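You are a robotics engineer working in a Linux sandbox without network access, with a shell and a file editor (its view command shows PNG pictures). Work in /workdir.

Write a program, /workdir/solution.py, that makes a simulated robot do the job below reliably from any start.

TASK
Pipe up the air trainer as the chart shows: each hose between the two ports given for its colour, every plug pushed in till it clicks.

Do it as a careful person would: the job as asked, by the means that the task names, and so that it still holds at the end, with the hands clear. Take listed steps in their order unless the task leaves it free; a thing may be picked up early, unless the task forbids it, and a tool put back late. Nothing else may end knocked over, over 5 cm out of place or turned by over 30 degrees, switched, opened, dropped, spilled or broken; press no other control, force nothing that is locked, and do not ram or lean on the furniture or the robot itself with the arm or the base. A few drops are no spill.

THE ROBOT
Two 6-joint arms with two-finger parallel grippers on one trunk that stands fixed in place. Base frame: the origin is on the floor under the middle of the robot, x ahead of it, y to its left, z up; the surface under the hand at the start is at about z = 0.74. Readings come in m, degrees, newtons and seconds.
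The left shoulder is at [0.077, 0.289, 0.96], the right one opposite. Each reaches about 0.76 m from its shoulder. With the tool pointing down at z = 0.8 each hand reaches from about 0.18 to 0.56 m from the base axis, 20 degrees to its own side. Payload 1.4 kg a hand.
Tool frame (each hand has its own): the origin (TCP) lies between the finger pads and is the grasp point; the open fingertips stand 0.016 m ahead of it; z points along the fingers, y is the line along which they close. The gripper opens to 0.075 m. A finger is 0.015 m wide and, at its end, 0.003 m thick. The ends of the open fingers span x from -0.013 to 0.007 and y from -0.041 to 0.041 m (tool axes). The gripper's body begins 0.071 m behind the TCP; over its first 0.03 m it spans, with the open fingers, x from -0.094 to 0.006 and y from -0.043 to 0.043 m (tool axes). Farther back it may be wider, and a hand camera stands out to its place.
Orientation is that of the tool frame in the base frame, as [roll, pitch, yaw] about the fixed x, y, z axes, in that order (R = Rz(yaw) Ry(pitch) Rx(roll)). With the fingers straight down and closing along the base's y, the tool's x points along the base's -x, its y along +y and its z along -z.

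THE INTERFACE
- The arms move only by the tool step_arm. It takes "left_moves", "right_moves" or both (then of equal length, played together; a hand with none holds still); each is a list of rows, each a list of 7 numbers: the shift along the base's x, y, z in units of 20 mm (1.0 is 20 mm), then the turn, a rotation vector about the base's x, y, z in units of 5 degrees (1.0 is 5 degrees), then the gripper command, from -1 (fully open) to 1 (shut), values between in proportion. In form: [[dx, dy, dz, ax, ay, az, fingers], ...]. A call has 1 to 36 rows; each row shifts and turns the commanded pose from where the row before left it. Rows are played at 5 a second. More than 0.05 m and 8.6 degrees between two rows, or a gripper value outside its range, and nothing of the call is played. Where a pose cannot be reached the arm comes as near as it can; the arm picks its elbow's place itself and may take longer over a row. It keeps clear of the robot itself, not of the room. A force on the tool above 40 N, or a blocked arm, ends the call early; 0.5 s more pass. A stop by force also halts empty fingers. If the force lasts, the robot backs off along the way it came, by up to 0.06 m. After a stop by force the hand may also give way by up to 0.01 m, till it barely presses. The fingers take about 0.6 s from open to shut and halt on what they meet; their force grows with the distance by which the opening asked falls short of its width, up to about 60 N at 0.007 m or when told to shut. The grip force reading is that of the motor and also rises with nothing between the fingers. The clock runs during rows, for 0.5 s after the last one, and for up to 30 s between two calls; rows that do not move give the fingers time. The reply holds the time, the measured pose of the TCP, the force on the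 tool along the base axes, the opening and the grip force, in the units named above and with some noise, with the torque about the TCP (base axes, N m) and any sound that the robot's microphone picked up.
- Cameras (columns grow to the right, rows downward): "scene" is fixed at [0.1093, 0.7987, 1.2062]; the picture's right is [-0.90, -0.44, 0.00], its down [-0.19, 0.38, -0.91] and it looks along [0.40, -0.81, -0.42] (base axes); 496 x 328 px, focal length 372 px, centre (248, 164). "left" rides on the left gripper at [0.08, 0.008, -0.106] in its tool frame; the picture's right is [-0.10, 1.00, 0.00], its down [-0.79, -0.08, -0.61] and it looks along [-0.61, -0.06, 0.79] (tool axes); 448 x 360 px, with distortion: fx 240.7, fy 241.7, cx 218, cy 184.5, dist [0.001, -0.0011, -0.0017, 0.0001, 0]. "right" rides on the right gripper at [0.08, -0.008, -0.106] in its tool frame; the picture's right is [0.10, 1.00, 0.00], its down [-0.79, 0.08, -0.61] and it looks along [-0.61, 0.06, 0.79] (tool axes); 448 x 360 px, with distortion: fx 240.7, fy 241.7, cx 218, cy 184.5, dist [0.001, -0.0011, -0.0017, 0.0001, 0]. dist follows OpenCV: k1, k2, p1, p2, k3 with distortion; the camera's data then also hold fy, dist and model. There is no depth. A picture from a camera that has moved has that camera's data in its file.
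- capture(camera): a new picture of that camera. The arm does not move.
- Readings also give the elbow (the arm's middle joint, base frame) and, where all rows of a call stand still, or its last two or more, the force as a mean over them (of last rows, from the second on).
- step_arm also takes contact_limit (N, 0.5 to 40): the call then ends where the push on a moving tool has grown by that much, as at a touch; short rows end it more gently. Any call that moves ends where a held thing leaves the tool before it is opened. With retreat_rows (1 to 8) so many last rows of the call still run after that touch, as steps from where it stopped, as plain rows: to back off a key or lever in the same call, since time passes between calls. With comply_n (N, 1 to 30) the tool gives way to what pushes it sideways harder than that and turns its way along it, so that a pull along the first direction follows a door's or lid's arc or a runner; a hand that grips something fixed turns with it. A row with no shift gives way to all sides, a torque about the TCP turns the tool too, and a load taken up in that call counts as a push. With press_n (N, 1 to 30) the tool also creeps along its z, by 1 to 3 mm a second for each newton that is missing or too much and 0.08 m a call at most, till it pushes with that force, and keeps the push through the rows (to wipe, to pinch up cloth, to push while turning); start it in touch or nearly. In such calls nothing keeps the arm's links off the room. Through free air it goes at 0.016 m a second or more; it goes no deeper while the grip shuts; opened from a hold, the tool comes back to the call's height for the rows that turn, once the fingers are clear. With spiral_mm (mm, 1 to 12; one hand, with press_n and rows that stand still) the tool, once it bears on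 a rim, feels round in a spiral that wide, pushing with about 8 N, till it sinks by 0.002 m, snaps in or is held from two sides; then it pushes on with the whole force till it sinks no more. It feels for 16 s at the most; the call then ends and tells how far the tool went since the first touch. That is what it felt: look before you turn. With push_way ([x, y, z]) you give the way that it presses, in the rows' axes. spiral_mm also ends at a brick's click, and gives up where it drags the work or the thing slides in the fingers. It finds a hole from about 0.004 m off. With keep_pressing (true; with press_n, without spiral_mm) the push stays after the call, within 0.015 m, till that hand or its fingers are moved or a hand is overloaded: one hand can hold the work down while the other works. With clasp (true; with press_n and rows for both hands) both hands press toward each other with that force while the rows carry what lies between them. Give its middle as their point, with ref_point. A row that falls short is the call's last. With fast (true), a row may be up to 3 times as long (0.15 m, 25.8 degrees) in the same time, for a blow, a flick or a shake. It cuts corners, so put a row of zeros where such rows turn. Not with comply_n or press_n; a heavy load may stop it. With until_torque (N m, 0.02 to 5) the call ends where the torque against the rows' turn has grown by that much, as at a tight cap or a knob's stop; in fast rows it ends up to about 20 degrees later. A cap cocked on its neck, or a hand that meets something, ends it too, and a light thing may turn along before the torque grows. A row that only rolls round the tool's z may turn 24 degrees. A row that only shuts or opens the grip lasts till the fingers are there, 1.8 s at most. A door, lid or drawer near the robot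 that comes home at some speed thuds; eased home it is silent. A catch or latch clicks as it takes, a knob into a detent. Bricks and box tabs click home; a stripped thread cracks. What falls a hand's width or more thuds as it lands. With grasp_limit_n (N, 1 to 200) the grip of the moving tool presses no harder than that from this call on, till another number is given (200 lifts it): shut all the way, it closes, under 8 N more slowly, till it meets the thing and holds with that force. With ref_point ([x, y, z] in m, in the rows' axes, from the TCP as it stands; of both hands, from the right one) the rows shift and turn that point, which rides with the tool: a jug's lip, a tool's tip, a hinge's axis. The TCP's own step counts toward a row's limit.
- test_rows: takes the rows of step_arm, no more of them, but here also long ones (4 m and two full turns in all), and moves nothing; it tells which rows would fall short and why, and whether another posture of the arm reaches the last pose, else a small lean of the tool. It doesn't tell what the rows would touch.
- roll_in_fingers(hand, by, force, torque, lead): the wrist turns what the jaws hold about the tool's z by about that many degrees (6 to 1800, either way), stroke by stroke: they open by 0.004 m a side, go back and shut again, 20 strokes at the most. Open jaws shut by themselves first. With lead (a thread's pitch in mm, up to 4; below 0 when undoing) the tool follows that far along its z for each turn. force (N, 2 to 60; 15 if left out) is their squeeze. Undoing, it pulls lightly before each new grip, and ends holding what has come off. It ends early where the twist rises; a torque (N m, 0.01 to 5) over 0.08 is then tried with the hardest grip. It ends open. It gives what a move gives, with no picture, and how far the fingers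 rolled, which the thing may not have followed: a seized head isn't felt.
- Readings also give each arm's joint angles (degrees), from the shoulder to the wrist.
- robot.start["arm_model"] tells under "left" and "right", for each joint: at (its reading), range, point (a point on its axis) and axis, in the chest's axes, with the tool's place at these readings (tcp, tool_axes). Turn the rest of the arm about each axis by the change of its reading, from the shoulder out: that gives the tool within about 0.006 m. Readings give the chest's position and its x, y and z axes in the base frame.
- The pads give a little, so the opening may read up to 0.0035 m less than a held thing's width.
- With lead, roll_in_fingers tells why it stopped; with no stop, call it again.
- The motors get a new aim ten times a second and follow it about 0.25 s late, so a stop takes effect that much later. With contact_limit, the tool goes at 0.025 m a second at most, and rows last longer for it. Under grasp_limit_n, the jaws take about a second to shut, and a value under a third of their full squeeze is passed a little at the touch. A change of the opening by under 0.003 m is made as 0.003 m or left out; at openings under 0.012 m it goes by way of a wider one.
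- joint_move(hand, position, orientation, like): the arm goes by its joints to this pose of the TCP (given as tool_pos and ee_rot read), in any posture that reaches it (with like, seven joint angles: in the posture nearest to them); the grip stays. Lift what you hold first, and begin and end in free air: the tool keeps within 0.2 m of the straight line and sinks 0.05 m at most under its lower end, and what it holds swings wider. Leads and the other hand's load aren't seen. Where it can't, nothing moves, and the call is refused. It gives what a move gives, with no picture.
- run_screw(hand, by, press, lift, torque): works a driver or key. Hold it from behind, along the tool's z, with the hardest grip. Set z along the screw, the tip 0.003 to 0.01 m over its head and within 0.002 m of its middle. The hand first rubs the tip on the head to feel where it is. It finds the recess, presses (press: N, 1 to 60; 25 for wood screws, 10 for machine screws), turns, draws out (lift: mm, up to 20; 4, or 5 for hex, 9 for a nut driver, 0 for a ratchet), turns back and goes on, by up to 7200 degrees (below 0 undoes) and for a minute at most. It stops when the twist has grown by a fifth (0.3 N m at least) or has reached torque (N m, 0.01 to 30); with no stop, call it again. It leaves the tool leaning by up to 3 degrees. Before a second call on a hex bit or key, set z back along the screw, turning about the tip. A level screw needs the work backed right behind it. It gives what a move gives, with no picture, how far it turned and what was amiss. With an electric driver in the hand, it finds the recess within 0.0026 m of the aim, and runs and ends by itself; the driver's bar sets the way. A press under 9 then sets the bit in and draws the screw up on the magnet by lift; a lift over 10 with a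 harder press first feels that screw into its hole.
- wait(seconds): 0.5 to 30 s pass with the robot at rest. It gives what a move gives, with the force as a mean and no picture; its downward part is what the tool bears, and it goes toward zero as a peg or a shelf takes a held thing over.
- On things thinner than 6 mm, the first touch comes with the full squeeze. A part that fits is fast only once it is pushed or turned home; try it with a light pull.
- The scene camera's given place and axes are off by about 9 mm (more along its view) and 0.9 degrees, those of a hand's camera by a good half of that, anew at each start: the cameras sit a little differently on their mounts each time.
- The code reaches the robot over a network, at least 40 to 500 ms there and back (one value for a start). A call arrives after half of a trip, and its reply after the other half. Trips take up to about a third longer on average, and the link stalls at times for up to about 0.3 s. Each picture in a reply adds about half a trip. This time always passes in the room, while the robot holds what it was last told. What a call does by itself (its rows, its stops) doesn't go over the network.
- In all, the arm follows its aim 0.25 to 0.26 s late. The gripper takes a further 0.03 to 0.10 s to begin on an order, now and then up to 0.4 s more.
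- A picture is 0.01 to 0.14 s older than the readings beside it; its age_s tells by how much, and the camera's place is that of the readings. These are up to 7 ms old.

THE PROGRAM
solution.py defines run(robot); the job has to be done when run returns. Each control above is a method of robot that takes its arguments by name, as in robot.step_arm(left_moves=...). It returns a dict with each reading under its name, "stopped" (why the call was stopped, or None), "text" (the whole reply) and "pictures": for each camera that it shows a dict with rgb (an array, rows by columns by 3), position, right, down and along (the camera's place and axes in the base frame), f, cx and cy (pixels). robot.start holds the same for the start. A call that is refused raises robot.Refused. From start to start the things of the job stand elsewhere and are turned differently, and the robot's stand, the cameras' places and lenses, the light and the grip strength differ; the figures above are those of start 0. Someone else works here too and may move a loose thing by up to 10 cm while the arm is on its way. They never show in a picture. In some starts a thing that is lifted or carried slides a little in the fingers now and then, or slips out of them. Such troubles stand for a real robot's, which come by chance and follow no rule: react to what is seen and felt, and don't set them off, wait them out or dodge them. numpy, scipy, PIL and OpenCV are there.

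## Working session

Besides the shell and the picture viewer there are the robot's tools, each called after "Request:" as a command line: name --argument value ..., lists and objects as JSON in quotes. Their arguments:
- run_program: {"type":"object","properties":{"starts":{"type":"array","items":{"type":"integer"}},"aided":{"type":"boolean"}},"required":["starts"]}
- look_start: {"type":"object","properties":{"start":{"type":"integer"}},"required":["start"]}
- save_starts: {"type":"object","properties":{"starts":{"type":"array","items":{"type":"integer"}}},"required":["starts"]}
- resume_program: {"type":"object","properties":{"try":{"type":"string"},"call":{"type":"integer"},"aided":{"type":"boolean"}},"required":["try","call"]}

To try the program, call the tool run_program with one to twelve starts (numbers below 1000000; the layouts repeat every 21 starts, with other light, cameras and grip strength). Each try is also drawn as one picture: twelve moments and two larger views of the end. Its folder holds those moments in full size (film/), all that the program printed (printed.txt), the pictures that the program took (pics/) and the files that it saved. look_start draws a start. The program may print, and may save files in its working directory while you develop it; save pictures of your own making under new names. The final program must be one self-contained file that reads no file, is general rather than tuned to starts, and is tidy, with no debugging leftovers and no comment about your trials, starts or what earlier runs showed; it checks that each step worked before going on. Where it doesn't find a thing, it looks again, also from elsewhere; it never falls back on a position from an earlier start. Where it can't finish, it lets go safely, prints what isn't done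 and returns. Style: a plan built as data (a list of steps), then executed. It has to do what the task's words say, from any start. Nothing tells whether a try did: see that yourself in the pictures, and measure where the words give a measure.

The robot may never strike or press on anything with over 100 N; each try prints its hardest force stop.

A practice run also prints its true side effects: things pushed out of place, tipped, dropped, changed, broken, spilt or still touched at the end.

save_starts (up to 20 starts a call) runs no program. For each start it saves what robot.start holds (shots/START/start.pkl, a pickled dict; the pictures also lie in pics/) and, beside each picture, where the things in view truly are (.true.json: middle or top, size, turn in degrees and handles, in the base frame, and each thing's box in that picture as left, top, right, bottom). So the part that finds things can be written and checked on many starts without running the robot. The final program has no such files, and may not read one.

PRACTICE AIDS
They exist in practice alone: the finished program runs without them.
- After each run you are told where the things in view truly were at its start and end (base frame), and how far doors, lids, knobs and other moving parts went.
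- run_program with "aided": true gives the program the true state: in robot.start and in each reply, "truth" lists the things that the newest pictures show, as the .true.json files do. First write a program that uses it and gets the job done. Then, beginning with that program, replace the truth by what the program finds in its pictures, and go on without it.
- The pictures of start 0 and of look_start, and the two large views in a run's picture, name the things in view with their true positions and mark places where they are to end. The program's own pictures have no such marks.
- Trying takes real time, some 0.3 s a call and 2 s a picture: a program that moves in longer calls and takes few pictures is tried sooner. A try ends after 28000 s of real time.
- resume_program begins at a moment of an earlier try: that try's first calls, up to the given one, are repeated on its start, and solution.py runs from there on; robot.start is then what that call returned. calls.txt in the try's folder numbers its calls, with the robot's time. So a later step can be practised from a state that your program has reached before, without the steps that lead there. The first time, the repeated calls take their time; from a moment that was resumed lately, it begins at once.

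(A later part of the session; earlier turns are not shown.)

```bash
cd /workdir && sed -n 1,420p src/g_job.py
```

```text
# ---------------------------------------------------------------- the job

# The chart: each hose's two ports in the order of plugging, with the hand that has the easier way to each.
CHART = {"red": {"main valve PILOT": "left", "button OUT": "right"},
         "blue": {"main valve IN": "right", "supply A": "left"},
         "yellow": {"main valve OUT": "right", "cylinder IN": "left"},
         "green": {"button IN": "right", "supply B": "left"}}
GRASP_GAP = 0.030
REGRASP_GAP = 0.026
HOVER = 0.045  # of the fingertips over a lying plug, for a last look
TRAVEL = 0.22  # height over the table for moves across it
TRIES = 6

Grasp = namedtuple("Grasp", "merit hand plug pose")


def hose_length(colour):
    """Between its plugs: the ports' distance and the two bends."""
    return norm(np.subtract(*(PORTS[port] for port in CHART[colour]))) + 0.15


def ready(hand):
    """Whether the hand holds a plug in a way that lets it plug it in."""
    return hand.held is not None and 45 < angle_of(hand.held) < 68


def tilted(R, az, angle):
    """The axes R with their upper side tipped toward the azimuth."""
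    return rotv(heading(az + 90) * np.radians(angle)) @ R


class Job:
    def __init__(self, robot):
        self.rig = Rig(robot)
        self.hands = self.rig.hands
        self.plugged = {}  # the ports that have a plug in them, and whether it has clicked
        self.loose = {colour: [] for colour in CHART}
        self.tried = []  # where lying plugs have been reached for
        self.setbacks = 0

    @property
    def table(self):
        return self.rig.estimate[2]

    def port(self, name):
        return self.rig.board()(PORTS[name])

    def other(self, hand):
        return self.hands[hand is self.hands[0]]

    def hand_for(self, colour, port):
        return self.hands[CHART[colour][port] == "right"]

    def open_ports(self, colour):
        return [port for port in CHART[colour] if port not in self.plugged]

    # ------------------------------------------------------------ room to move

    def clearance(self, pose, gap, apart=None):
        """Least distance from a hand at this pose to the trainer and the plugs in it, but for one port apart."""
        points, radii = hand_points(gap)
        boxes = np.array(TRAINER.bounds + [PORTS[port] + [[-0.008, -0.008, 0], [0.008, 0.008, 0.07]]
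                                           for port in self.plugged if port != apart])
        local = self.rig.board().inv()(pose(points))[:, None]
        return (norm(np.maximum(np.maximum(boxes[:, 0] - local, local - boxes[:, 1]), 0)).min(1) - radii).min()

    def elbow_room(self, pose, plug):
        """Least distance from a hand astride this lying plug to the other ones."""
        beads = [other(UP * z) for other in sum(self.loose.values(), []) if other is not plug
                 for z in np.linspace(0.015, 0.04, 6)]
        return norm(pose(hand_points(GRASP_GAP)[0])[:, None] - beads).min() - PLUG_RADIUS if beads else np.inf

    def travel(self, hand, pose, gap):
        """Takes an empty hand to a true pose; the other hand makes way first."""
        other = self.other(hand)
        if other.held is None and norm(other.read.p - pose.p) < 0.6:
            self.park(other)
        self.cross(hand, pose, gap)

    def cross(self, hand, pose, gap):
        """Up, across and down; the fingers move only once they are clear."""
        rig, now = self.rig, self.rig.true(hand)
        way = [rig.raised(hand, end, self.table + TRAVEL) for end in (now, pose)] + [pose]
        if now.p[2] < self.table + 0.15:
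            lift = now + UP * 0.03
            rig.go({hand: [lift] * bool(rig.joints(hand, lift)[1] > 0) + [way.pop(0)]})
        hand.asked = gap
        rig.go({hand: way})

    def rise(self, hands):
        """Takes hands that are down among the plugs straight up."""
        now = {hand: self.rig.true(hand) for hand in hands}
        ways = {hand: [self.rig.raised(hand, pose, self.table + 0.17)] for hand, pose in now.items()
                if pose.p[2] < self.table + 0.16 and self.rig.board().inv()(pose.p)[0] > -0.1}
        if ways:
            self.rig.go(ways, 0.6)

    def park(self, hand):
        spot = np.r_[hand.arm.base[:2] + [0.24, 0.06 * hand.outward], self.table + 0.26]
        if norm(self.rig.true(hand).p - spot) > 0.04:
            self.cross(hand, Pose(spot, tool(hand.radial(spot), 20)), 0.02)

    # ------------------------------------------------------------ looking

    def look(self, hand):
        """A picture, which also renews what is known of the loose plugs in it."""
        view = self.rig.look(hand)
        for colour, known in self.loose.items():
            found = [plug for plug in lying_plugs(view, colour, self.table + PLUG_RADIUS) if self.on_table(view, plug)]
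            self.loose[colour] = found + [
                plug for plug in known if all(norm(plug.p - new.p) > 0.02 for new in found)
                and not view.shows(view.pixels(view.camera.inv()(plug([[0, 0, 0], [0, 0, 0.06]]))), 15).all()]
        return view

    def on_table(self, view, plug):
        """Tells a plug on the table from the trainer's coloured parts, the plugs in it and the chart."""
        board = self.rig.board().inv()
        eye, middle = board(view.camera.p), board(plug(MIDDLE))
        way = unit(middle - eye)
        sleeves = np.array([PORTS[port] + UP * z - eye for port in self.plugged for z in (0.01, 0.025, 0.04)] + [UP])
        return (middle[0] < 0.11 and TRAINER.first_hit(eye, way[None])[0] < 0
                and norm(np.cross(sleeves, way)).min() > 0.012)

    def viewpoint(self, hand, spot):
        """A pose from which the hand's camera has this spot of the table in the clear part of its picture."""
        az = hand.radial(spot)
        poses = [Pose(np.r_[spot[:2], self.table + 0.2] - heading(az) * back, tool(az, lean))
                 for back, lean in ((0, 0), (0.02, 5), (0.04, 12), (0.07, 20), (0.11, 28), (0.15, 35))]
        return next((pose for pose in poses if self.rig.joints(hand, pose)[1] > 4), None)

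    def search(self, colour):
        """Looks over the table till a plug of that colour is found that a hand can take."""
        board = self.rig.board()
        places = (-0.12, 0.36), (0.02, 0.33), (-0.06, 0.5), (-0.22, 0.4), (-0.2, 0.15)
        spots = [board([x, y * side, 0]) for x, y in places for side in (1, -1)]
        for spot in spots:
            if self.grasps(colour):
                return
            hand = min(self.hands, key=lambda hand: norm(spot - hand.arm.base))
            pose = self.viewpoint(hand, spot)
            if pose:
                self.travel(hand, pose, 0.004)
                self.look(hand)
        if not self.grasps(colour):
            raise Trouble(f"no {colour} plug is to be seen that a hand can take")

    def find_trainer(self):
        rig = self.rig
        for shift in (0.05, -0.05, 0.15, -0.15):
            hand = self.hands[shift < 0]
            spot = np.array([0.46, shift, self.table + 0.22])
            self.travel(hand, Pose(spot, tool(hand.radial(spot) / 2, 22)), 0.004)
            view = rig.capture(hand)
            blobs, _, stats, centres = cv2.connectedComponentsWithStats(np.uint8(tint(view.rgb, "teal") > 0.45))
            guesses = []
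            for index in np.argsort(-stats[1:, 4])[:3] + 1:
                ray = view.camera.R @ view.rays(centres[index])
                button = view.camera.p + ray * (self.table + BUTTON[2] - view.camera.p[2]) / ray[2]
                turns = rotv(np.outer(np.radians([0, -12, 12, -24, 24]), UP))
                guesses += [view.camera.inv() * Pose(button - R @ BUTTON, R) for R in turns if 0.25 < button[0] < 0.7]
            fit = fit_trainer(view, guesses, 12)
            if fit and fit.share > 0.75 and fit.count > 400:
                seen = view.camera * fit.pose
                rig.estimate[[0, 1, 3]] = *seen.p[:2], np.radians(azimuth(seen.R[:, 0]))
                rig.sight(hand, view, fit)
                if view.trainer:
                    return
        raise Trouble("the trainer is not to be seen")

    def calibrate(self, side):
        """Finds the open fingertips in the hand's own picture, over the bare table before the trainer."""
        rig, hand = self.rig, self.hands[side == "right"]
        for y in (0.16, 0.1, 0.22, 0.28):
            spot = np.array([0.3, y * hand.outward, self.table + 0.12])
            self.travel(hand, Pose(spot, tool(hand.radial(spot), -15)), WIDE)
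            view = self.look(hand)
            tips = TIP + np.outer([-1, 1], [0, hand.gap / 2 + 0.0015, 0])
            seen = [fingertip(view, near) for near in view.pixels(rig.mount(hand).inv()(tips))]
            if all(tip is not None for tip in seen) and rig.learn(
                    lambda x: (view.pixels(rig.mount(hand, x).inv()(tips)) - seen).ravel(), np.eye(4) * 0.4 ** 2):
                break
        else:
            raise Trouble(f"the {side} fingertips are not to be seen")
        for x, y, lean in ((-0.06, 0.13, 15), (-0.06, 0.33, 12)):
            spot = rig.board()([x, y * hand.outward, 0.2])
            self.travel(hand, Pose(spot, tool(hand.radial(spot), lean)), 0.004)
            self.look(hand)

    # ------------------------------------------------------------ taking a hose from the table

    def grasp_pose(self, plug, lean, turn, aside):
        """The fingertips on the table astride the sleeve, so far off its middle; turn is 0, or 180 for end for end."""
        R = tool(azimuth(plug.R[:, 2]) + turn, lean)
        tcp = plug(MIDDLE + [0, aside, 0]) - R @ FINGER_END.mean(0)
        return Pose(np.r_[tcp[:2], self.table - (FINGER_END @ R[2]).min()], R)

    def grasps(self, colour):
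        """The ways to take a lying plug of that colour, best first; at a pinch a finger pushes another plug aside."""
        grasps = []
        for plug, hand, lean, turn, aside in product(self.loose[colour], self.hands, range(-20, 31, 10), (0, 180),
                                                     (0, 0.003, -0.003, 0.006, -0.006)):
            pose = self.grasp_pose(plug, lean, turn, aside)
            room = min(self.rig.joints(hand, pose + UP * z)[1] for z in (0, HOVER))
            free = self.clearance(pose, GRASP_GAP) if room > 2 else 0
            if free > 0.001:
                merit = min(1, (room - 2) / 12, (min(free, self.elbow_room(pose, plug)) - 0.001) / 0.012)
                tries = sum(norm(plug.p - spot) < 0.01 for spot in self.tried)
                grasps.append(Grasp(merit - lean / 100 - turn / 200 - abs(aside) * 20 - tries / 2, hand, plug, pose))
        return sorted(grasps, key=lambda grasp: -grasp.merit)

    def fetch(self, colour):
        """Gets hold of the hose: from the table, or out of its first port if the other plug was lost."""
        if not self.open_ports(colour) or any(hand.held for hand in self.hands):
            return
        plugged = [port for port in CHART[colour] if port in self.plugged]
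        if plugged:
            self.unplug(colour, plugged[0])
        else:
            self.pick_up(colour)

    def pick_up(self, colour):
        self.search(colour)
        rig, (_, hand, plug, pose) = self.rig, self.grasps(colour)[0]
        self.travel(hand, pose + UP * HOVER, GRASP_GAP)
        self.look(hand)
        near = [grasp for grasp in self.grasps(colour) if grasp.hand is hand
                and norm(grasp.pose.p - pose.p) < 0.03 and norm(pose.offset_to(grasp.pose)[3:]) < 0.45]
        self.tried.append((near[0].plug if near else plug).p)
        if not near:
            raise Trouble(f"the {colour} plug does not lie as expected")
        plug, pose = near[0].plug, near[0].pose
        rig.adjust(hand, pose + UP * 0.018, 0.0015)
        self.touch_down(hand, pose)
        self.loose[colour] = []
        if not self.close_on(hand, plug):
            raise Trouble(f"the fingers missed the lying {colour} plug")
        now = rig.true(hand)
        spot = np.r_[now.p[:2], self.hang_spot()[2]]
        spot += (hand.arm.base - spot) * [1, 1, 0] * max(0, 1 - 0.4 / norm((spot - hand.arm.base)[:2]))
        high = self.holding_pose(hand, colour, spot, hand.radial(spot))
        rig.go({hand: [rig.raised(hand, now, now.p[2] + 0.04), high]}, 0.4)

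    def touch_down(self, hand, pose):
        """Lowers the hand till the fingertips rest on the table, which they should at about this pose."""
        above = np.inf
        for _ in range(7):
            before, above = above, self.rig.true(hand).p[2] - pose.p[2]
            if above < 0.002 or before - 0.0003 < above < 0.008:
                return
            drops = np.linspace(0, above + 0.006, int(above / 0.004) + 3)[1:]
            self.rig.play({hand: [hand.aim + UP * -drop for drop in drops]}, contact_limit=9)
        raise Trouble("the fingers met something above the table")

    def close_on(self, hand, plug):
        """Shuts the fingers on a plug at this pose; if they meet none, opens them again and tells so."""
        held, opening = squeezed(self.rig.true(hand).inv() * plug), hand.asked
        self.rig.grip(hand, 0)
        if not 0.011 < hand.gap < 0.017:
            self.rig.grip(hand, opening)
            return False
        hand.held = held
        return True

    def check_hold(self, hand, view, colour):
        """Puts the held plug's pose right along its axis by the picture."""
        shift = hand.held and sleeve_start(view, self.rig.mount(hand).inv() * hand.held, colour)
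        if shift is None:
            self.rig.grip(hand, WIDE)
            raise Trouble(f"the {colour} plug is not in the fingers")
        hand.held += hand.held.R[:, 2] * shift

    # ------------------------------------------------------------ taking a hanging plug

    def hang_spot(self):
        """Where a plug is made to hang: before the trainer, between the hands."""
        return np.array([self.rig.estimate[0] - 0.16, 0, self.table + 0.145])

    def holding_pose(self, hand, colour, spot=None, az=None):
        """The pose from which the hose's other plug hangs at the spot; the heading differs after each setback.

        A plug held ready stays upright. With any other the hand is rolled, so that the hose leaves it
        sideways and takes no kink.
        """
        spot = (self.hang_spot() if spot is None else spot) + UP * hose_length(colour)
        az = -(65, 86, 50)[self.setbacks % 3] * hand.outward if az is None else az
        if ready(hand):
            return Pose(spot - UP * 0.038 - heading(az) * 0.04, tool(az, 70))
        R = tool(az, 85) @ rotv(UP * np.radians(100 * hand.outward))
        end = spot + UP * 0.006 - heading(azimuth(R @ hand.held.R[:, 2])) * 0.028
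        return Pose(end - R @ hand.held(UP * PLUG_LENGTH), R)

    def abreast(self):
        """Both hands side by side, each with its plug."""
        spots = [self.hang_spot() + [0, 0.07 * hand.outward, 0.12] for hand in self.hands]
        return {hand: [Pose(spot, tool(-52 * hand.outward, 60))] for hand, spot in zip(self.hands, spots)}

    def hand_over(self, colour):
        """Gives each hand a plug, held ready for plugging in: each in turn takes the one that hangs from the other."""
        for _ in range(3):
            if len(self.open_ports(colour)) < 2 or all(map(ready, self.hands)):
                return
            holder = max(self.hands, key=lambda hand: (ready(hand), hand.held is not None))
            taker = self.other(holder)
            if holder.held is None:
                raise Trouble(f"the {colour} hose was dropped")
            if taker.held:
                self.let_hang(holder, taker, colour)
            else:
                self.stand_back(taker)
                self.rise([holder])
                self.rig.go({holder: [self.holding_pose(holder, colour)]}, 0.35)
            self.take_hanging(taker, colour)
        raise Trouble(f"the {colour} plugs cannot be taken the right way")

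    def let_hang(self, holder, hand, colour):
        """The holder rises while the hand lowers its plug to where it will hang, and lets go of it there."""
        rig, ways, az = self.rig, self.abreast(), -72 * hand.outward
        R = tool(az, np.clip(angle_of(hand.held), 60, 80))
        ways[holder].append(self.holding_pose(holder, colour))
        ways[hand].append(Pose(self.hang_spot() + UP * 0.005 - R @ hand.held(MIDDLE), R))
        rig.go(ways, 0.6)
        rig.grip(hand, WIDE)
        rig.go({hand: [rig.true(hand) + heading(az) * -0.05]}, 0.6)

    def circle(self, hand, az):
        """Takes the open hand round the hanging hose, at a distance, till it points toward az."""
        start = azimuth(self.hang_spot() - self.rig.true(hand).p)
        if norm(self.hang_spot() - self.rig.true(hand).p) < 0.06:
            start = azimuth(hand.read.R[:, 2])
        turns = [tool(a, 57) for a in np.linspace(start, az, int(abs(az - start) / 16) + 2)]
        hand.asked = WIDE
        self.rig.go({hand: [Pose(self.hang_spot() - R @ [0.018, 0, 0.1], R) for R in turns]})

    def stand_back(self, hand):
        """Parks an empty hand, first going round the hanging hose if it is at it."""
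        if norm(self.rig.true(hand).p - self.hang_spot()) < 0.08:
            self.circle(hand, -60 * hand.outward)
        self.park(hand)

    def at_rest(self, hand, view, colour):
        """A picture like this one, taken once nothing of that colour swings in it any more."""
        for _ in range(12):
            self.rig.wait(0.5)
            before, view = view, self.rig.capture(hand)
            change = cv2.GaussianBlur(tint(view.rgb, colour) - tint(before.rgb, colour), (0, 0), 2.5)
            if np.abs(change).max() < 0.2:
                break
            self.rig.wait(1.5)
        return view

    def side_grasp(self, hand, plug, hose):
        """The plug's frame turned with x along the best way to it, and the tool pose for taking it that way.

        The pose is within reach, and fingers and palm stay clear of the hose, which passes through the given point.
        """
        rig, options = self.rig, []
        for az in np.arange(25.0, 101, 5):
            frame = plug_at(plug(MIDDLE), plug.R[:, 2], heading(-az * hand.outward))
            for angle in (54, 58, 62, 66):
                pose = frame * in_fingers(angle, 0.008, 0.036).inv()
                room = min(rig.joints(hand, pose + frame.R[:, 0] * back)[1] for back in (0, -0.05))
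                inward = -azimuth(pose.R[:, 2]) * hand.outward
                if room > 4 and inward > 15 and hands_apart(pose, rig.true(self.other(hand))) > 0.025:
                    line = pose.inv()(np.linspace(plug(UP * PLUG_LENGTH), hose, 8))
                    edge = np.maximum(dot(line - FINGER_END[0], FINGER_SLANT), 0.043 - np.abs(line[:, 1])).min()
                    palm = dot(hose - pose(PALM_CORNER), frame.R[:, 0])
                    options.append((max(0, 0.018 - min(palm, edge)) / 0.003 + (angle - 54) / 8
                                    + abs(az - 55) / 50 + max(0, 12 - room) / 6, frame, pose))
        if not options:
            raise Trouble("the hanging plug cannot be reached")
        return min(options, key=lambda option: option[0])[1:]

    def take_hanging(self, hand, colour):
        rig, views = self.rig, []
        for az in (80, 20):
            self.circle(hand, -az * hand.outward)
            views.append(self.at_rest(hand, rig.look(hand), colour))
        plug = next(iter(plugs_near(views, colour, self.hang_spot(), (0.07, 0.07, 0.06))), None)
        if plug is None or plug.R[2, 2] < 0.6:
            raise Trouble(f"the hanging {colour} plug is not to be seen")
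        plug, pose = self.side_grasp(hand, plug, hose_at(views, colour, plug([0, 0, 0.07]) + UP * 0.075))
        self.circle(hand, azimuth(plug.R[:, 0]))
        rig.go({hand: [pose + plug.R[:, 0] * -0.045]}, 0.7)
        seen = plug_again(self.at_rest(hand, rig.look(hand), colour), colour, plug)
        if seen is None:
            raise Trouble(f"the hanging {colour} plug has moved")
        rig.adjust(hand, pose + (seen(MIDDLE) - plug(MIDDLE)), 0.002)
        if not self.close_on(hand, seen):
            raise Trouble(f"the fingers missed the hanging {colour} plug")
        self.check_hold(hand, rig.capture(hand), colour)

    # ------------------------------------------------------------ plugging in

    def approach(self, hand, port):
        """The azimuth from which the hand, with its plug, has most room at this port."""
        options = []
        for az in np.arange(-80.0, 81, 4):
            pose = upright(hand.held, self.port(port) - UP * 0.01, az)
            if min(self.rig.joints(hand, pose + UP * z)[1] for z in (0, 0.1)) > 8 and az * hand.outward < -15:
                free = min(self.clearance(pose + UP * z, GRASP_GAP) for z in (0, 0.03))
                options.append((min(free, 0.014) / 0.014 - abs(az + 40 * hand.outward) / 150, az))
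        if not options:
            raise Trouble(f"the {hand.side} hand cannot reach {port}")
        return max(options)[1]

    def standby(self, hand, busy, colour):
        """Where a hand waits with its plug while the other one works at this pose; the hose stays slack."""
        options, centre = [], busy.p + heading(azimuth(busy.R[:, 2])) * 0.03 + UP * 0.03
        for way in range(100, 181, 10):
            for az in (25, 40, 55):
                tip = centre + heading(way * hand.outward) * min(0.2, hose_length(colour) - 0.12)
                pose = upright(hand.held, tip, -az * hand.outward)
                if self.rig.joints(hand, pose)[1] > 6:
                    options.append((min(self.clearance(pose + UP * -0.03, 0.02), 0.05)
                                    + min(hands_apart(pose, busy), 0.07), pose))
        if not options:
            raise Trouble(f"the {hand.side} hand cannot follow")
        return max(options, key=lambda option: option[0])[1]
```

```bash
cd /workdir && sed -n 420,700p src/g_job.py
```

```text
    def plug_in(self, colour, port):
        """Stands the held plug in its port and lets go of it."""
        if port in self.plugged:
            return
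        rig, hand = self.rig, self.hand_for(colour, port)
        other = self.other(hand)
        if not ready(hand):
            raise Trouble(f"the {colour} plug is not held ready")
        az = self.approach(hand, port)
        hover = upright(hand.held, self.port(port) + UP * 0.028 - heading(az) * 0.004, az)
        self.rise(self.hands)
        if other.held:
            ways = self.abreast()
            standby = self.standby(other, hover + UP * -0.02, colour)
            ways[hand] += [hover + UP * 0.11, hover]
            ways[other] += [standby + UP * 0.08, standby]
        else:
            self.park(other)
            ways = {hand: [hover + UP * 0.05, hover]}
        rig.go(ways, 0.6)
        for short in (0.0045, -0.001, 0.009, -0.006, 0.003):
            for height in (0.008, 0.003):
                self.line_up(hand, colour, self.port(port) + UP * height - heading(az) * short, az)
            rig.sounds.discard("snap")
            if (self.feel_in(hand, port, az) and self.sink(hand, port, az)) or not self.pull_out(hand, port):
                self.plugged[port] = "snap" in rig.sounds
                self.release(hand)
                return
            tip = rig.true(hand)(hand.held.p)
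            rig.go({hand: [upright(hand.held, np.r_[tip[:2], self.port(port)[2] + 0.02], az)]}, 0.4)
        # The plug may sit askew in the fingers by now, so it is let go of and taken anew.
        self.rise(self.hands)
        if other.held:
            self.let_hang(other, hand, colour)
        else:
            self.put_down()
        raise Trouble(f"the {colour} plug did not go into {port}")

    def line_up(self, hand, colour, tip, az):
        """Brings the held plug upright, with its tip to this point."""
        self.check_hold(hand, self.rig.look(hand), colour)
        self.rig.adjust(hand, upright(hand.held, tip, az))

    def tip_offset(self, hand, port):
        """From the port to the held plug's tip, by a new picture."""
        rig, view = self.rig, self.rig.look(hand)
        if view.trainer is None:
            return rig.true(hand)(hand.held.p) - self.port(port)
        return rig.board().R @ (view.trainer.inv()(rig.mount(hand).inv()(hand.held.p)) - PORTS[port])

    def feel_in(self, hand, port, az):
        """Rests the tip on the collar and weaves it forward, while in line, till it catches; tells whether it did."""
        rig, forward, sideways = self.rig, tool(az, 70)[:, 2], heading(az + 90)
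        tip = first = self.tip_offset(hand, port)
        aim = hand.aim + UP * -(tip[2] + 0.001)
        for _ in range(9):
            aside = dot(tip, sideways)
            advance = forward * 0.002 * (abs(aside) < 0.002)
            aim += sideways * -1.1 * aside
            weave = [aim + sideways * w + advance * k / 10
                     for k, w in enumerate(np.array([0, 2.5, 5, 0, -5, 0, 4, 0, -3, 0]) / 1000)]
            aim += advance
            rig.play({hand: [rig.loaded(hand, each, 1) for each in weave]
                     + [rig.loaded(hand, aim, force) for force in (2.5, 4, 4, 2.5, 1)]})
            before, tip = tip, self.tip_offset(hand, port)
            if tip[2] < -0.0028:
                return abs(dot(tip, sideways)) < 0.0025 and abs(dot(tip, heading(az))) < 0.008
            if before is not first and abs(aside) < 0.0012 and norm((tip - before)[:2]) < 0.0004:
                return True
            if dot(tip - first, heading(az)) > 0.009:
                break
        return False

    def push(self, hand, R, force):
        """Pushes the held plug down (below zero: pulls it) with the tool turned to R; tells whether it ran through."""
        rig = self.rig
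        aim = rig.loaded(hand, Pose(hand.read(hand.held.p) - R @ hand.held.p - UP * 0.002 * np.sign(force), R), force)
        aims = rig.rows({hand: [hand.arm.inverse(aim)[0]]}, 0.3)[hand]
        return (rig.play({hand: aims + [aim + R[:, 1] * w for w in (0.004, -0.004, 0)]})
                and rig.play(rig.rows({hand: [hand.arm.inverse(Pose(hand.read.p, R))[0]]}, 0.6)))

    def sink(self, hand, port, az):
        """Pushes the plug, tilted this way and that, till it is deep enough to stand; tells whether the port has it."""
        rig, level, first = self.rig, hand.aim.R, self.tip_offset(hand, port)
        for tilt, force in ((0, 10), (4, 10), (-4, 10), (8, 12), (-8, 12), (0, 16)):
            lowest = Pose(self.port(port) - UP * 0.01, tilted(rotv(UP * np.radians(az)), az, tilt)) * hand.held.inv()
            if tilt < 0 and self.clearance(lowest, GRASP_GAP) < 0:
                continue
            through = self.push(hand, tilted(level, az, tilt), force)
            if "snap" in rig.sounds:
                return True
            tip = self.tip_offset(hand, port)
            if norm((tip - first)[:2]) > 0.006 or tip[2] > max(-0.001, first[2] + 0.002):
                return False
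            if tip[2] < -0.008 or not through:
                break
        if tip[2] > -0.005:
            return False
        aim, tips = hand.aim, []
        for shift in (0.01, -0.01):
            rig.play({hand: [aim + heading(az + 90) * shift] * 2})
            tips.append(self.tip_offset(hand, port))
        rig.play({hand: [aim]})
        return norm(tips[0] - tips[1]) < 0.0045 and tips[1][2] < -0.005

    def pull_out(self, hand, port):
        """Pulls at the held plug, harder and harder; tells whether it is out of the port."""
        level, forces = hand.aim.R, [*range(3, 34, 3), 33, 33, 33]
        while self.tip_offset(hand, port)[2] < -0.002:
            if not forces:
                return False
            self.push(hand, level, -forces.pop(0))
        return True

    # ------------------------------------------------------------ plugs that stand in their ports

    def steep_grasp(self, hand, port, wanted):
        """The steepest hold of a plug in this port that the hand reaches, and its azimuth, near the wanted one."""
        options = []
        for az in wanted + np.arange(-40, 41, 8):
            for angle in range(22, 59, 4):
                held = in_fingers(angle, 0.004, 0.039)
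                pose = upright(held, self.port(port) - UP * 0.01, az)
                if self.rig.joints(hand, pose)[1] > 10 and self.clearance(pose, REGRASP_GAP, port) > 0.004:
                    options.append((angle + abs(az - wanted) / 4, held, az))
                    break
        if not options:
            raise Trouble(f"the {hand.side} hand cannot reach {port}")
        return min(options, key=lambda option: option[0])[1:]

    def straddle(self, hand, colour, port):
        """Sets steep, open fingers astride the plug in a port; gives the plug's pose, or None if none shows."""
        rig, now = self.rig, self.rig.true(hand)
        near = norm(now.p - self.port(port)) < 0.05
        held, az = self.steep_grasp(hand, port, azimuth(now.R[:, 2]) if near else -40 * hand.outward)
        pose = upright(held, self.port(port) - UP * 0.01, az)
        if not near:
            self.travel(hand, pose + (UP * 0.05 - heading(az) * 0.03), REGRASP_GAP)
            rig.look(hand)
            rig.adjust(hand, pose + (UP * 0.01 - heading(az) * 0.025), 0.002)
        rig.adjust(hand, pose, 0.002)
        view = rig.look(hand)
        plug = Pose(self.port(port) - UP * 0.01, np.eye(3))
        shift = sleeve_start(view, view.camera.inv() * plug, colour)
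        if shift is None:
            return None
        plug += UP * np.clip(shift, -0.006, 0.004)
        rig.adjust(hand, upright(held, plug.p, az), 0.0015)
        return plug

    def seize(self, hand, colour, port):
        """Takes the plug in a port with steep fingers, for they can push harder; gives the plug's pose."""
        for _ in range(2):
            plug = self.straddle(hand, colour, port)
            if plug and self.close_on(hand, plug):
                return plug
            self.withdraw(hand)
        del self.plugged[port]
        raise Trouble(f"the {colour} plug is not in {port}")

    def release(self, hand):
        """Lets go of a plug in its port; a hand that was stopped also backs off, to regain its bearings."""
        self.rig.grip(hand, REGRASP_GAP)
        if hand.astray:
            self.withdraw(hand)

    def withdraw(self, hand):
        """Takes the open hand off a standing plug, if it is at one."""
        now = self.rig.true(hand)
        if now.p[2] < self.table + 0.125:
            back = now + heading(azimuth(now.R[:, 2])) * -0.04
            self.rig.go({hand: [now + now.R[:, 2] * -0.03, self.rig.raised(hand, back, now.p[2] + 0.11)]}, 0.7)

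    def press_home(self, colour, port):
        """Pushes the standing plug till it clicks; it jams unless it is pushed straight, so small tilts are tried."""
        rig, hand = self.rig, self.hand_for(colour, port)
        for force in (24, 30, 34):
            if self.plugged[port]:
                break
            self.seize(hand, colour, port)
            level, az = hand.aim.R, azimuth(hand.aim.R[:, 2])
            rig.sounds.discard("snap")
            for way, tilt, less in ((0, 0, 8), (0, 0, 0), (0, 3, 0), (90, 3, 0), (-90, 3, 0), (180, 3, 0)):
                through = self.push(hand, tilted(level, az + way, tilt), force - less)
                self.plugged[port] = "snap" in rig.sounds
                if self.plugged[port] or not through:
                    break
            self.release(hand)
        self.withdraw(hand)
        if not self.plugged[port]:
            raise Trouble(f"the {colour} plug did not click in {port}")

    def unplug(self, colour, port):
        hand = self.hand_for(colour, port)
        self.seize(hand, colour, port)
        if not self.pull_out(hand, port):
            self.release(hand)
            self.withdraw(hand)
            raise Trouble(f"the {colour} plug does not come out of {port}")
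        del self.plugged[port]
        self.rig.wait(1)
        self.rig.sounds.discard("pop")

    def inspect(self):
        """After a pop, looks at every plug to see which one has come loose."""
        if "pop" not in self.rig.sounds:
            return
        for colour, ports in CHART.items():
            for port in (port for port in ports if self.plugged.get(port)):
                hand = self.hand_for(colour, port)
                self.plugged[port] = self.seize(hand, colour, port).p[2] < self.port(port)[2] - STEM + 0.0015
                self.release(hand)
                self.withdraw(hand)
        self.rig.sounds.discard("pop")

    # ------------------------------------------------------------ letting go

    def open_empty_hands(self):
        """Fingers that have lost their plug must not pinch the hose."""
        for hand in self.hands:
            if hand.held is None and hand.asked == 0:
                self.rig.grip(hand, GRASP_GAP)

    def put_down(self):
        """Lays what the hands still hold on the table before the trainer."""
        for hand in self.hands:
            if self.other(hand).held and not hand.held:
                self.stand_back(hand)
        self.rise([hand for hand in self.hands if hand.held])
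        spots = {hand: np.r_[self.hang_spot()[0], self.rig.true(hand).p[1], self.table + 0.05]
                 for hand in self.hands if hand.held}
        for hand, spot in spots.items():
            spot[1] = max(spot[1] * hand.outward, 0.07 if len(spots) > 1 else -0.1) * hand.outward
        if spots:
            self.rig.go({hand: [Pose(spot + UP * z, tool(hand.radial(spot), 20)) for z in (0.12, 0)]
                         for hand, spot in spots.items()}, 0.4)
        for hand in spots:
            self.rig.grip(hand, WIDE)
            self.park(hand)

    def clear_hands(self):
        for hand in self.hands:
            self.park(hand)

    def carry_out(self, stage):
        """Goes through the steps, beginning again after trouble; tells whether it got through."""
        for _ in range(TRIES):
            try:
                self.open_empty_hands()
                for name, *arguments in stage:
                    getattr(self, name)(*arguments)
                return True
            except (Trouble, self.rig.robot.Refused) as trouble:
                print(trouble)
                self.setbacks += 1
        return False


# Stages of steps. A step that is done already passes at once, so the second round only mends what is amiss.
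HOSES = [stage for colour, ports in CHART.items() for stage in (
    [("fetch", colour), ("hand_over", colour),
     *((step, colour, port) for port in ports for step in ("plug_in", "press_home"))],
    [("put_down",)])]
PLAN = [[("calibrate", "left")], [("calibrate", "right")], *HOSES, [("inspect",)], *HOSES, [("clear_hands",)]]


def run(robot):
    job = Job(robot)
    if job.carry_out([("find_trainer",)]):
        for stage in PLAN:
            job.carry_out(stage)
    for colour, ports in CHART.items():
        for port in ports:
            if not job.plugged.get(port):
                print(f"not done: the {colour} hose is not clicked into {port}")
```

```bash
cd /workdir && cat src/c_view.py src/d_board.py src/e_plug.py
```

```text
# ---------------------------------------------------------------- pictures

class View:
    """A white-balanced picture from a hand's camera, with its lens."""

    def __init__(self, picture, gap):
        rgb = picture["rgb"].astype(np.float32)
        upper = rgb[:len(rgb) // 2].reshape(-1, 3)
        grey = upper[(upper.mean(1) > 60) & (upper.max(1) < 245) & (np.ptp(upper, axis=1) < 0.45 * upper.mean(1))]
        self.rgb = rgb * np.float32(145 / np.median(grey, axis=0) if len(grey) > 500 else 1)
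        self.size = np.array(rgb.shape[1::-1])
        self.focal = np.array([picture["f"], picture.get("fy", picture["f"])])
        self.centre = np.array([picture["cx"], picture["cy"]])
        self.dist = picture.get("dist", [0] * 5)
        axes = np.array([picture["right"], picture["down"], picture["along"]]).T
        self.stated = Pose(picture["position"], Rotation.from_matrix(axes).as_matrix())
        self.gap = gap

    def _bend(self, xy):
        k1, k2, p1, p2, k3 = self.dist
        x, y = xy[..., 0], xy[..., 1]
        r = x * x + y * y
        radial = r * (k1 + r * (k2 + r * k3))
        return np.stack([x * radial + 2 * p1 * x * y + p2 * (r + 2 * x * x),
                         y * radial + 2 * p2 * x * y + p1 * (r + 2 * y * y)], -1)

    def pixels(self, points):
        """Where points given in the camera's frame show."""
        xy = points[..., :2] / np.maximum(points[..., 2:], 0.005)
        return (xy + self._bend(np.clip(xy, -1.5, 1.5))) * self.focal + self.centre

    def rays(self, uv):
        xy = (np.asarray(uv, float) - self.centre) / self.focal
        return np.concatenate([xy - self._bend(xy), np.ones_like(xy[..., :1])], -1)

    def shows(self, uv, margin=3):
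        """Whether these pixels lie in the picture and not behind the hand's own fingers."""
        x, y = np.moveaxis((uv - self.centre) / self.focal, -1, 0)
        aside = np.abs(x) - self.gap * 3.4
        hidden = (y > -0.15) & (aside < 0.08 + 0.75 * (y + 0.15)) & ((aside > -0.06) | (y > 0.4))
        return np.all((uv > margin) & (uv < self.size - 1 - margin), -1) & ~hidden


def sample(image, uv):
    """The image's values at a two-dimensional array of pixel positions."""
    uv = np.float32(uv)
    return cv2.remap(image, uv[..., 0], uv[..., 1], cv2.INTER_LINEAR)


def box(x0, x1, y0, y1):
    return np.array([[x0, y0], [x1, y0], [x1, y1], [x0, y1]], float)


def disc(x, y, radius, sides=16):
    return heading(np.arange(sides) * 360 / sides)[:, :2] * radius + [x, y]


class Shape:
    """A thing made of upright prisms, whose pose in a camera's frame is found from its outlines.

    A part is (outline, bottom, top in mm, its value in the feature image, whether its edges are looked for).
    """

    def __init__(self, parts, background):
        self.planes, self.bounds, edges = [], [], []
        for index, (outline, z0, z1, _, wanted) in enumerate(parts):
            low, high = (np.c_[outline, np.full(len(outline), z)] / 1000 for z in (z0, z1))
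            sides = unit(np.cross(np.roll(low, -1, 0) - low, UP))
            self.planes.append(np.r_[np.c_[sides, dot(sides, low)], [[0, 0, 1, z1 / 1000], [0, 0, -1, -z0 / 1000]]])
            self.bounds.append([low.min(0), high.max(0)])
            for i in range(len(outline) if wanted else 0):
                for a, b, face in ((low[i - 1], low[i], -UP), (high[i - 1], high[i], UP), (low[i], high[i], sides[i])):
                    n = round(norm(b - a) / (0.0015 if len(outline) > 4 else 0.004))
                    edges += [np.r_[a + (b - a) * (k + 0.5) / n, unit(b - a), sides[i - 1], face, index]
                              for k in range(n)]
        edges = np.array(edges)
        self.points, self.along, self.face1, self.face2 = np.split(edges[:, :12], 4, 1)
        self.part = edges[:, 12].astype(int)
        self.values = np.array([part[3] for part in parts] + [background], float)

    def first_hit(self, origin, rays):
        """Index of the part that each ray meets first, -1 for none."""
        best, hit = np.full(len(rays), np.inf), np.full(len(rays), -1)
        for index, planes in enumerate(self.planes):
            slope = rays @ planes[:, :3].T + 1e-12
            t = (planes[:, 3] - planes[:, :3] @ origin) / slope
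            enter, leave = np.where(slope < 0, t, 0).max(1), np.where(slope > 0, t, np.inf).min(1)
            nearer = (enter < leave) & (enter < best)
            best[nearer], hit[nearer] = enter[nearer], index
        return hit

    def outline(self, view, pose):
        """Visible outline points, their pixels, their outward normals there and the step in value across them."""
        eye, local = pose.inv().p, pose(self.points)
        uv = view.pixels(local)
        rim = dot(self.face1, self.points - eye) * dot(self.face2, self.points - eye) < 0
        keep = np.flatnonzero(rim & (local[:, 2] > 0.03) & view.shows(uv))
        points, uv = self.points[keep], uv[keep]
        normal = unit(view.pixels(pose(points + 1e-4 * self.along[keep])) - uv)[:, ::-1] * [1, -1]
        outward = view.pixels(pose(points + 1e-4 * (self.face1 + self.face2)[keep])) - uv
        normal *= np.sign(dot(normal, outward))[:, None]
        inner, outer = (self.first_hit(eye, view.rays(uv + normal * d) @ pose.R) for d in (-0.7, 1.5))
        step = self.values[outer] - self.values[inner]
        good = (inner == self.part[keep]) & (norm(step) > 50)
        return points[good], uv[good], normal[good], unit(step[good])

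    def search(self, view, image, pose, reach):
        """The few poses, turned about the camera by up to reach pixels, that best lay the outlines on edges."""
        _, uv, normal, step = (a[::2] for a in self.outline(view, pose))
        if len(uv) < 20:
            return []
        smooth = cv2.GaussianBlur(image, (0, 0), 2.0)
        slopes = np.dstack([cv2.Sobel(smooth, cv2.CV_32F, *d) / 8 for d in ((1, 0), (0, 1))])
        slopes /= 6 + norm(slopes)[..., None]
        wanted = np.c_[step * normal[:, :1], step * normal[:, 1:]]
        turns = np.arange(-reach, reach + 1, 3) / view.focal[0]
        grid = np.array([[a, b, c] for a in turns for b in turns for c in np.radians([-5, -2.5, 0, 2.5, 5])])
        score = np.concatenate([dot(sample(slopes, view.pixels(view.rays(uv) @ rotv(-part))), wanted).sum(1)
                                for part in np.array_split(grid, 25)])
        found = []
        for _ in range(3):
            best = grid[score.argmax()]
            found.append(Pose(np.zeros(3), rotv(best)) * pose)
            score[norm((grid - best)[:, :2]) < 0.04] = -np.inf
        return found

    def edges(self, view, image, pose, reach):
        """For each outline point: pixels to the image's nearest edge, its weight, and the pixels per nudge."""
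        points, uv, normal, step = self.outline(view, pose)
        if not len(points):
            return np.zeros((0, 8))
        t = np.arange(-reach - 1.5, reach + 1.6, 0.5)
        profile = dot(np.atleast_3d(sample(image, uv[:, None] + normal[:, None] * t[:, None])), step[:, None])
        slope, t = profile[:, 4:] - profile[:, :-4], t[2:-2]
        peaks = (slope[:, 1:-1] >= slope[:, :-2]) & (slope[:, 1:-1] > slope[:, 2:])
        worth = peaks * np.tanh(slope[:, 1:-1] / 45) * np.exp(-0.5 * (t[1:-1] / reach) ** 2)
        k = worth.argmax(1) + 1
        a, b, c = (slope[np.arange(len(k)), k + d] for d in (-1, 0, 1))
        offset = t[k] + 0.25 * np.clip((c - a) / np.maximum(2 * b - a - c, 1e-6), -1, 1)
        J = [dot(view.pixels(pose.nudged(e * 1e-5)(points)) - uv, normal) / 1e-5 for e in np.eye(6)]
        return np.array([offset, np.where(worth.max(1) > 0.2, np.tanh(b / 45), 0), *J]).T

    def refine(self, sights, pose, spread, reaches):
        """Pulls the outlines onto the edges of each (view, image, camera).

        spread tells how far each of the pose's six freedoms may be off.
        """
        prior, stiffness = pose, np.diag(1 / np.square(spread))
        for reach in reaches:
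            edges = np.vstack([self.edges(view, image, camera.inv() * pose, reach) for view, image, camera in sights])
            if len(edges) < 12:
                return Fit(pose, 0.0, 0, np.diag(np.square(spread)))
            offset, weight, J, move = edges[:, 0], edges[:, 1], edges[:, 2:], np.zeros(6)
            for _ in range(5):
                w = weight / (1 + ((offset - J @ move) / (0.3 * reach)) ** 2) ** 2
                information = J.T * w @ J + stiffness
                move = np.linalg.solve(information, J.T * w @ offset - stiffness @ prior.offset_to(pose))
            pose = pose.nudged(move)
        fits = (np.abs(offset - J @ move) < reach / 2) & (weight > 0.3)
        return Fit(pose, fits.mean(), int(fits.sum()), np.linalg.inv(information))


Fit = namedtuple("Fit", "pose share count covariance")


# ---------------------------------------------------------------- the trainer

# Its own frame: the origin is on the table under the plate's middle, x points to the rear, y to the supply.
PORTS = {name: np.array([x, y, 62]) / 1000 for name, (x, y) in {
    "supply A": (45, 170), "supply B": (-45, 170), "button IN": (-55, 85), "button OUT": (-55, -5),
    "cylinder IN": (-55, -85), "main valve PILOT": (50, 20), "main valve IN": (50, -35),
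    "main valve OUT": (50, -90)}.items()}
BUTTON = np.array([-55, 40, 62]) / 1000


def contrasts(rgb):
    """Brightness, blueness and greenness."""
    return np.float32(rgb) @ np.float32([[0.33, 0.33, 0.33], [-0.7, -0.3, 1.0], [-0.7, 1.0, -0.3]]).T


def trainer_shape():
    black, dark, grey, metal, white = contrasts(np.outer([27, 60, 140, 172, 240], np.ones(3)))
    navy, collar, teal, copper = contrasts([(15, 35, 120), (45, 95, 205), (45, 190, 150), (190, 100, 50)])
    parts = [(box(-100, 100, -225, 225), 0, 18, metal, False),
             (box(-69, -41, -176, -101.5), 24, 50, metal, False),
             (box(-71.5, -38.5, -189.7, -175.5), 18, 51.5, black, True),
             (box(43, 57, -132, -110.5), 31, 45, copper, False),
             (disc(-55, 40, 14.5), 51.5, 60.5, grey, False), (disc(-55, 40, 10), 60.5, 61.8, teal, True),
             (disc(0, 170, 14), 51.5, 58.4, dark, False), (disc(0, 170, 13.2), 58.4, 58.5, white, True)]
    parts += [(box(x - 3.3, x + 3.3, -225, 225), 18, 18.05, dark, True) for x in (-50, 0, 50)]
    for block in ([-77.5, 77.5, 150.4, 189.6], [-73.5, -36.5, -23.5, 103.5],
                  [31.5, 68.5, -110.5, 40.5], [-73.5, -36.5, -101.5, -68.5]):
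        parts += [(box(*np.add(block, [-4, 4, -4, 4])), 18, 25.2, navy, True), (box(*block), 25.2, 51.5, black, True)]
    for x, y, z in np.array(list(PORTS.values())) * 1000:
        parts += [(disc(x, y, 7.8, 8), 51.5, z - 4, dark, False), (disc(x, y, 7.6), z - 4, z, collar, True)]
    return Shape(parts, grey)


TRAINER = trainer_shape()


def fit_trainer(view, guesses, reach):
    """The trainer's pose in the camera's frame, sought near the guesses; None if it does not show well."""
    image = cv2.GaussianBlur(contrasts(view.rgb), (0, 0), 0.6)
    fits = [TRAINER.refine([(view, image, ORIGIN)], pose, [0.03] * 3 + [0.08] * 3, (8, 6, 4, 3, 2, 2))
            for guess in guesses for pose in TRAINER.search(view, image, guess, reach)]
    return max((fit for fit in fits if fit.share + min(fit.count, 400) / 3000 > 0.64 and fit.count > 90),
               key=lambda fit: fit.share * fit.count ** 0.5, default=None)


# ---------------------------------------------------------------- the plugs

# A plug's own frame: the origin is at its tip, z runs toward the hose; lying down, x points up.
STEM, SLEEVE_FROM, SLEEVE_TO, PLUG_LENGTH, PLUG_RADIUS = 0.015, 0.022, 0.042, 0.050, 0.007
PLUG = Shape([(disc(0, 0, 7), 15, 22, [0], False), (disc(0, 0, 6.8), 22, 42, [100], True),
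              (disc(0, 0, 3), 42, 50, [100], False)], [0])
MIDDLE = UP * (SLEEVE_FROM + SLEEVE_TO) / 2
HUES = {"red": (3, 105), "yellow": (50, 125), "green": (134, 72), "blue": (-142, 95), "teal": (165, 95)}


def tint(rgb, colour):
    """How much of that colour each pixel has: about 1 on a plug's sleeve, 0 on anything else."""
    hue, strength = HUES[colour]
    chroma = rgb @ np.float32([[0.816, -0.408, -0.408], [0, 0.707, -0.707], [0, 0, 0]]).T @ rotv(UP * np.radians(hue))
    return np.float32(np.clip((chroma[..., 0] - 2 * np.maximum(np.abs(chroma[..., 1]) - 5, 0)) / strength, 0, 1.5))


def plug_at(middle, axis, facing=UP):
    """The frame of a plug with its sleeve's middle here, its hose leaving along the axis and x nearest to facing."""
    y = unit(np.cross(axis, facing) + [0, 1e-9, 0])
    return Pose(middle - axis * MIDDLE[2], np.c_[np.cross(y, axis), y, axis])


def in_fingers(angle, ahead, along):
    """The pose of a held plug in the tool frame.

    Its axis makes that angle with the fingers and passes so far ahead of the TCP, so far along from its tip.
    """
    R = tool(0, angle).T
    return Pose(R @ [ahead, 0, -along], R)


def angle_of(held):
    return np.degrees(np.arctan2(-held.R[0, 2], -held.R[2, 2]))


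def squeezed(held):
    """Where a plug between the fingers comes to lie when they shut."""
    R = tool(0, angle_of(held)).T
    return Pose(held(MIDDLE) * [1, 0, 1] - R @ MIDDLE, R)


def upright(held, tip, az):
    """The tool pose, pointing toward az, that holds the plug upright with its tip here."""
    return Pose(tip, rotv(UP * np.radians(az))) * held.inv()


def fit_plug(views, colour, guess, share):
    """The plug's pose near the guess, if that share of its outline shows."""
    spread = [0.008, 0.008, 0.008, 0.3, 0.3, 0.001] if len(views) > 1 else [0.0002, 0.01, 0.01, 0.3, 0.005, 0.001]
    sights = [(view, cv2.GaussianBlur(tint(view.rgb, colour), (0, 0), 0.6) * 150, view.camera) for view in views]
    fit = PLUG.refine(sights, guess, spread, (5, 4, 3, 2.5, 2.5))
    return fit.pose if fit.share > share and fit.count > 16 * len(views) else None


def coloured(view, colour):
    """A function that tells for a grid of points how surely that colour shows there."""
    mask, camera = np.clip(2 * tint(view.rgb, colour) - 0.4, 0, 1), view.camera.inv()

    def at(points):
        local = camera(points.reshape(len(points), -1, 3))
        return (sample(mask, view.pixels(local)) * (norm(local) < 0.6)).reshape(points.shape[:-1])
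    return at


def lattice(*span):
    return np.stack(np.meshgrid(*(np.arange(-s, s + 1e-6, 0.002) for s in span), indexing="ij"), -1)


def find_plugs(views, colour, grid, axes, facing=UP, share=0.5):
    """The plugs of that colour that all views agree on, with sleeves on the grid; clearest first.

    For a single view the grid is a plane, square to facing, in which the plugs are taken to lie.
    """
    masks = [coloured(view, colour) for view in views]
    blobs = ndimage.gaussian_filter(np.min([mask(grid) for mask in masks], 0), 1.75)
    # (along, across, weight): coloured sleeve and hose, nothing coloured beside them or on the metal end
    marks = np.array([(s, w, 1 / 9) for s in (-7, 0, 7) for w in (-4, 0, 4)] + [(s, 0, 1 / 8) for s in (13, 17)]
                     + [(s, w, -1 / 8) for s in (-7, 0, 7) for w in (-11, 11)] + [(16, w, -1 / 8) for w in (-7, 7)]
                     + [(s, w, -1 / 8) for s in (-14, -18) for w in (-3, 0, 3)])
    shifts = np.arange(-0.008, 0.009, 0.002)[:, None, None] * axes
    guesses = []
    for middle in grid[(blobs == ndimage.maximum_filter(blobs, 7)) & (blobs > 0.55)][:200]:
        score = 0
        for view, mask in zip(views, masks):
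            across = unit(np.cross(axes, middle - view.camera.p))
            pattern = (marks[:, :1] * axes[:, None] + marks[:, 1:2] * across[:, None]) / 1000
            score = score + mask(middle + shifts[:, :, None] + pattern) @ marks[:, 2] / len(views)
        best = np.exp(25 * (score - score.max()))
        axis = unit(best.sum(0) @ axes)
        guesses.append((score.max(), plug_at(middle + np.tensordot(best, shifts) / best.sum(), axis, facing)))
    found = []
    for score, guess in sorted(guesses, key=lambda pair: -pair[0])[:6]:
        plug = fit_plug(views, colour, guess, share) if score > 0.55 else None
        if plug and all(norm(plug(MIDDLE) - other(MIDDLE)) > 0.01 for other in found):
            found.append(plug)
    return found


def hose_at(views, colour, guess):
    """Where the hose passes through the level of the guess."""
    grid = guess + lattice(0.05, 0.05, 0)
    seen = np.min([coloured(view, colour)(grid) for view in views], 0)
    seen = ndimage.gaussian_filter(seen, 1) + 0.1 - 1.5 * norm(grid - guess)
    return grid.reshape(-1, 3)[seen.argmax()]


def lying_plugs(view, colour, height):
    """The plugs whose axes lie level at that height."""
    grid = np.r_[view.camera.p[:2], height] + lattice(0.4, 0.4, 0)
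    return find_plugs([view], colour, grid, heading(np.arange(0, 360, 6.0)), share=0.65)


def plugs_near(views, colour, centre, span):
    """The plugs that hang or lie in any way near the centre, from two or more views."""
    rise = np.linspace(-0.5, 1, 500)
    axes = heading(np.arange(len(rise)) * 137.508) * np.sqrt(1 - rise ** 2)[:, None] + np.outer(rise, UP)
    return find_plugs(views, colour, centre + lattice(*span), axes)


def plug_again(view, colour, plug):
    """A known plug as it shows in a picture taken along its x, or None."""
    found = find_plugs([view], colour, plug(MIDDLE + lattice(0, 0.02, 0.02)), plug.R[:, 2][None], plug.R[:, 0])
    return next(iter(found), None)


def sleeve_start(view, plug, colour):
    """How far along its axis a plug lies from this pose in the camera's frame; None if no such plug shows."""
    side = unit(plug.inv().p * [1, 1, 0])
    along = np.arange(-0.014, 0.014, 0.00025)
    points = (side * PLUG_RADIUS + np.outer(along + SLEEVE_FROM, UP)
              + np.array([-0.002, 0, 0.002])[:, None, None] * np.cross(UP, side))
    profile = sample(tint(view.rgb, colour), view.pixels(plug(points))).mean(0)
    profile = np.minimum(profile, np.percentile(profile, 85))
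    rise = np.convolve(np.pad(profile, 12, "edge"), np.r_[np.ones(12), 0, -np.ones(12)] / 12, "valid")
    return along[rise.argmax()] if rise.max() > 0.15 else None


def fingertip(view, near):
    """Pixel of the dark fingertip near this one, if it stands against a plain, light ground."""
    x, y = np.round(near).astype(int) - 22
    patch = cv2.resize(view.rgb[y:y + 45, x:x + 45].max(2), None, fx=4, fy=4, interpolation=cv2.INTER_CUBIC)
    dark, light = np.percentile(patch[-20:], 8), np.median(patch[:80])
    labels = cv2.connectedComponents(np.uint8(patch < (dark + light) / 2))[1]
    finger = labels == np.bincount(labels[-1], minlength=2)[1:].argmax() + 1
    rows, columns = np.nonzero(finger)
    if light < dark + 40 or not len(rows) or not 8 < rows.min() < 150:
        return None
    top = rows.min()
    if not (10 < finger[top + 10].sum() < 45 and finger[top + 28].sum() < 75):
        return None
    return (np.array([columns[rows < top + 12].mean(), top]) + 0.5) / 4 - 0.5 + [x, y]
```

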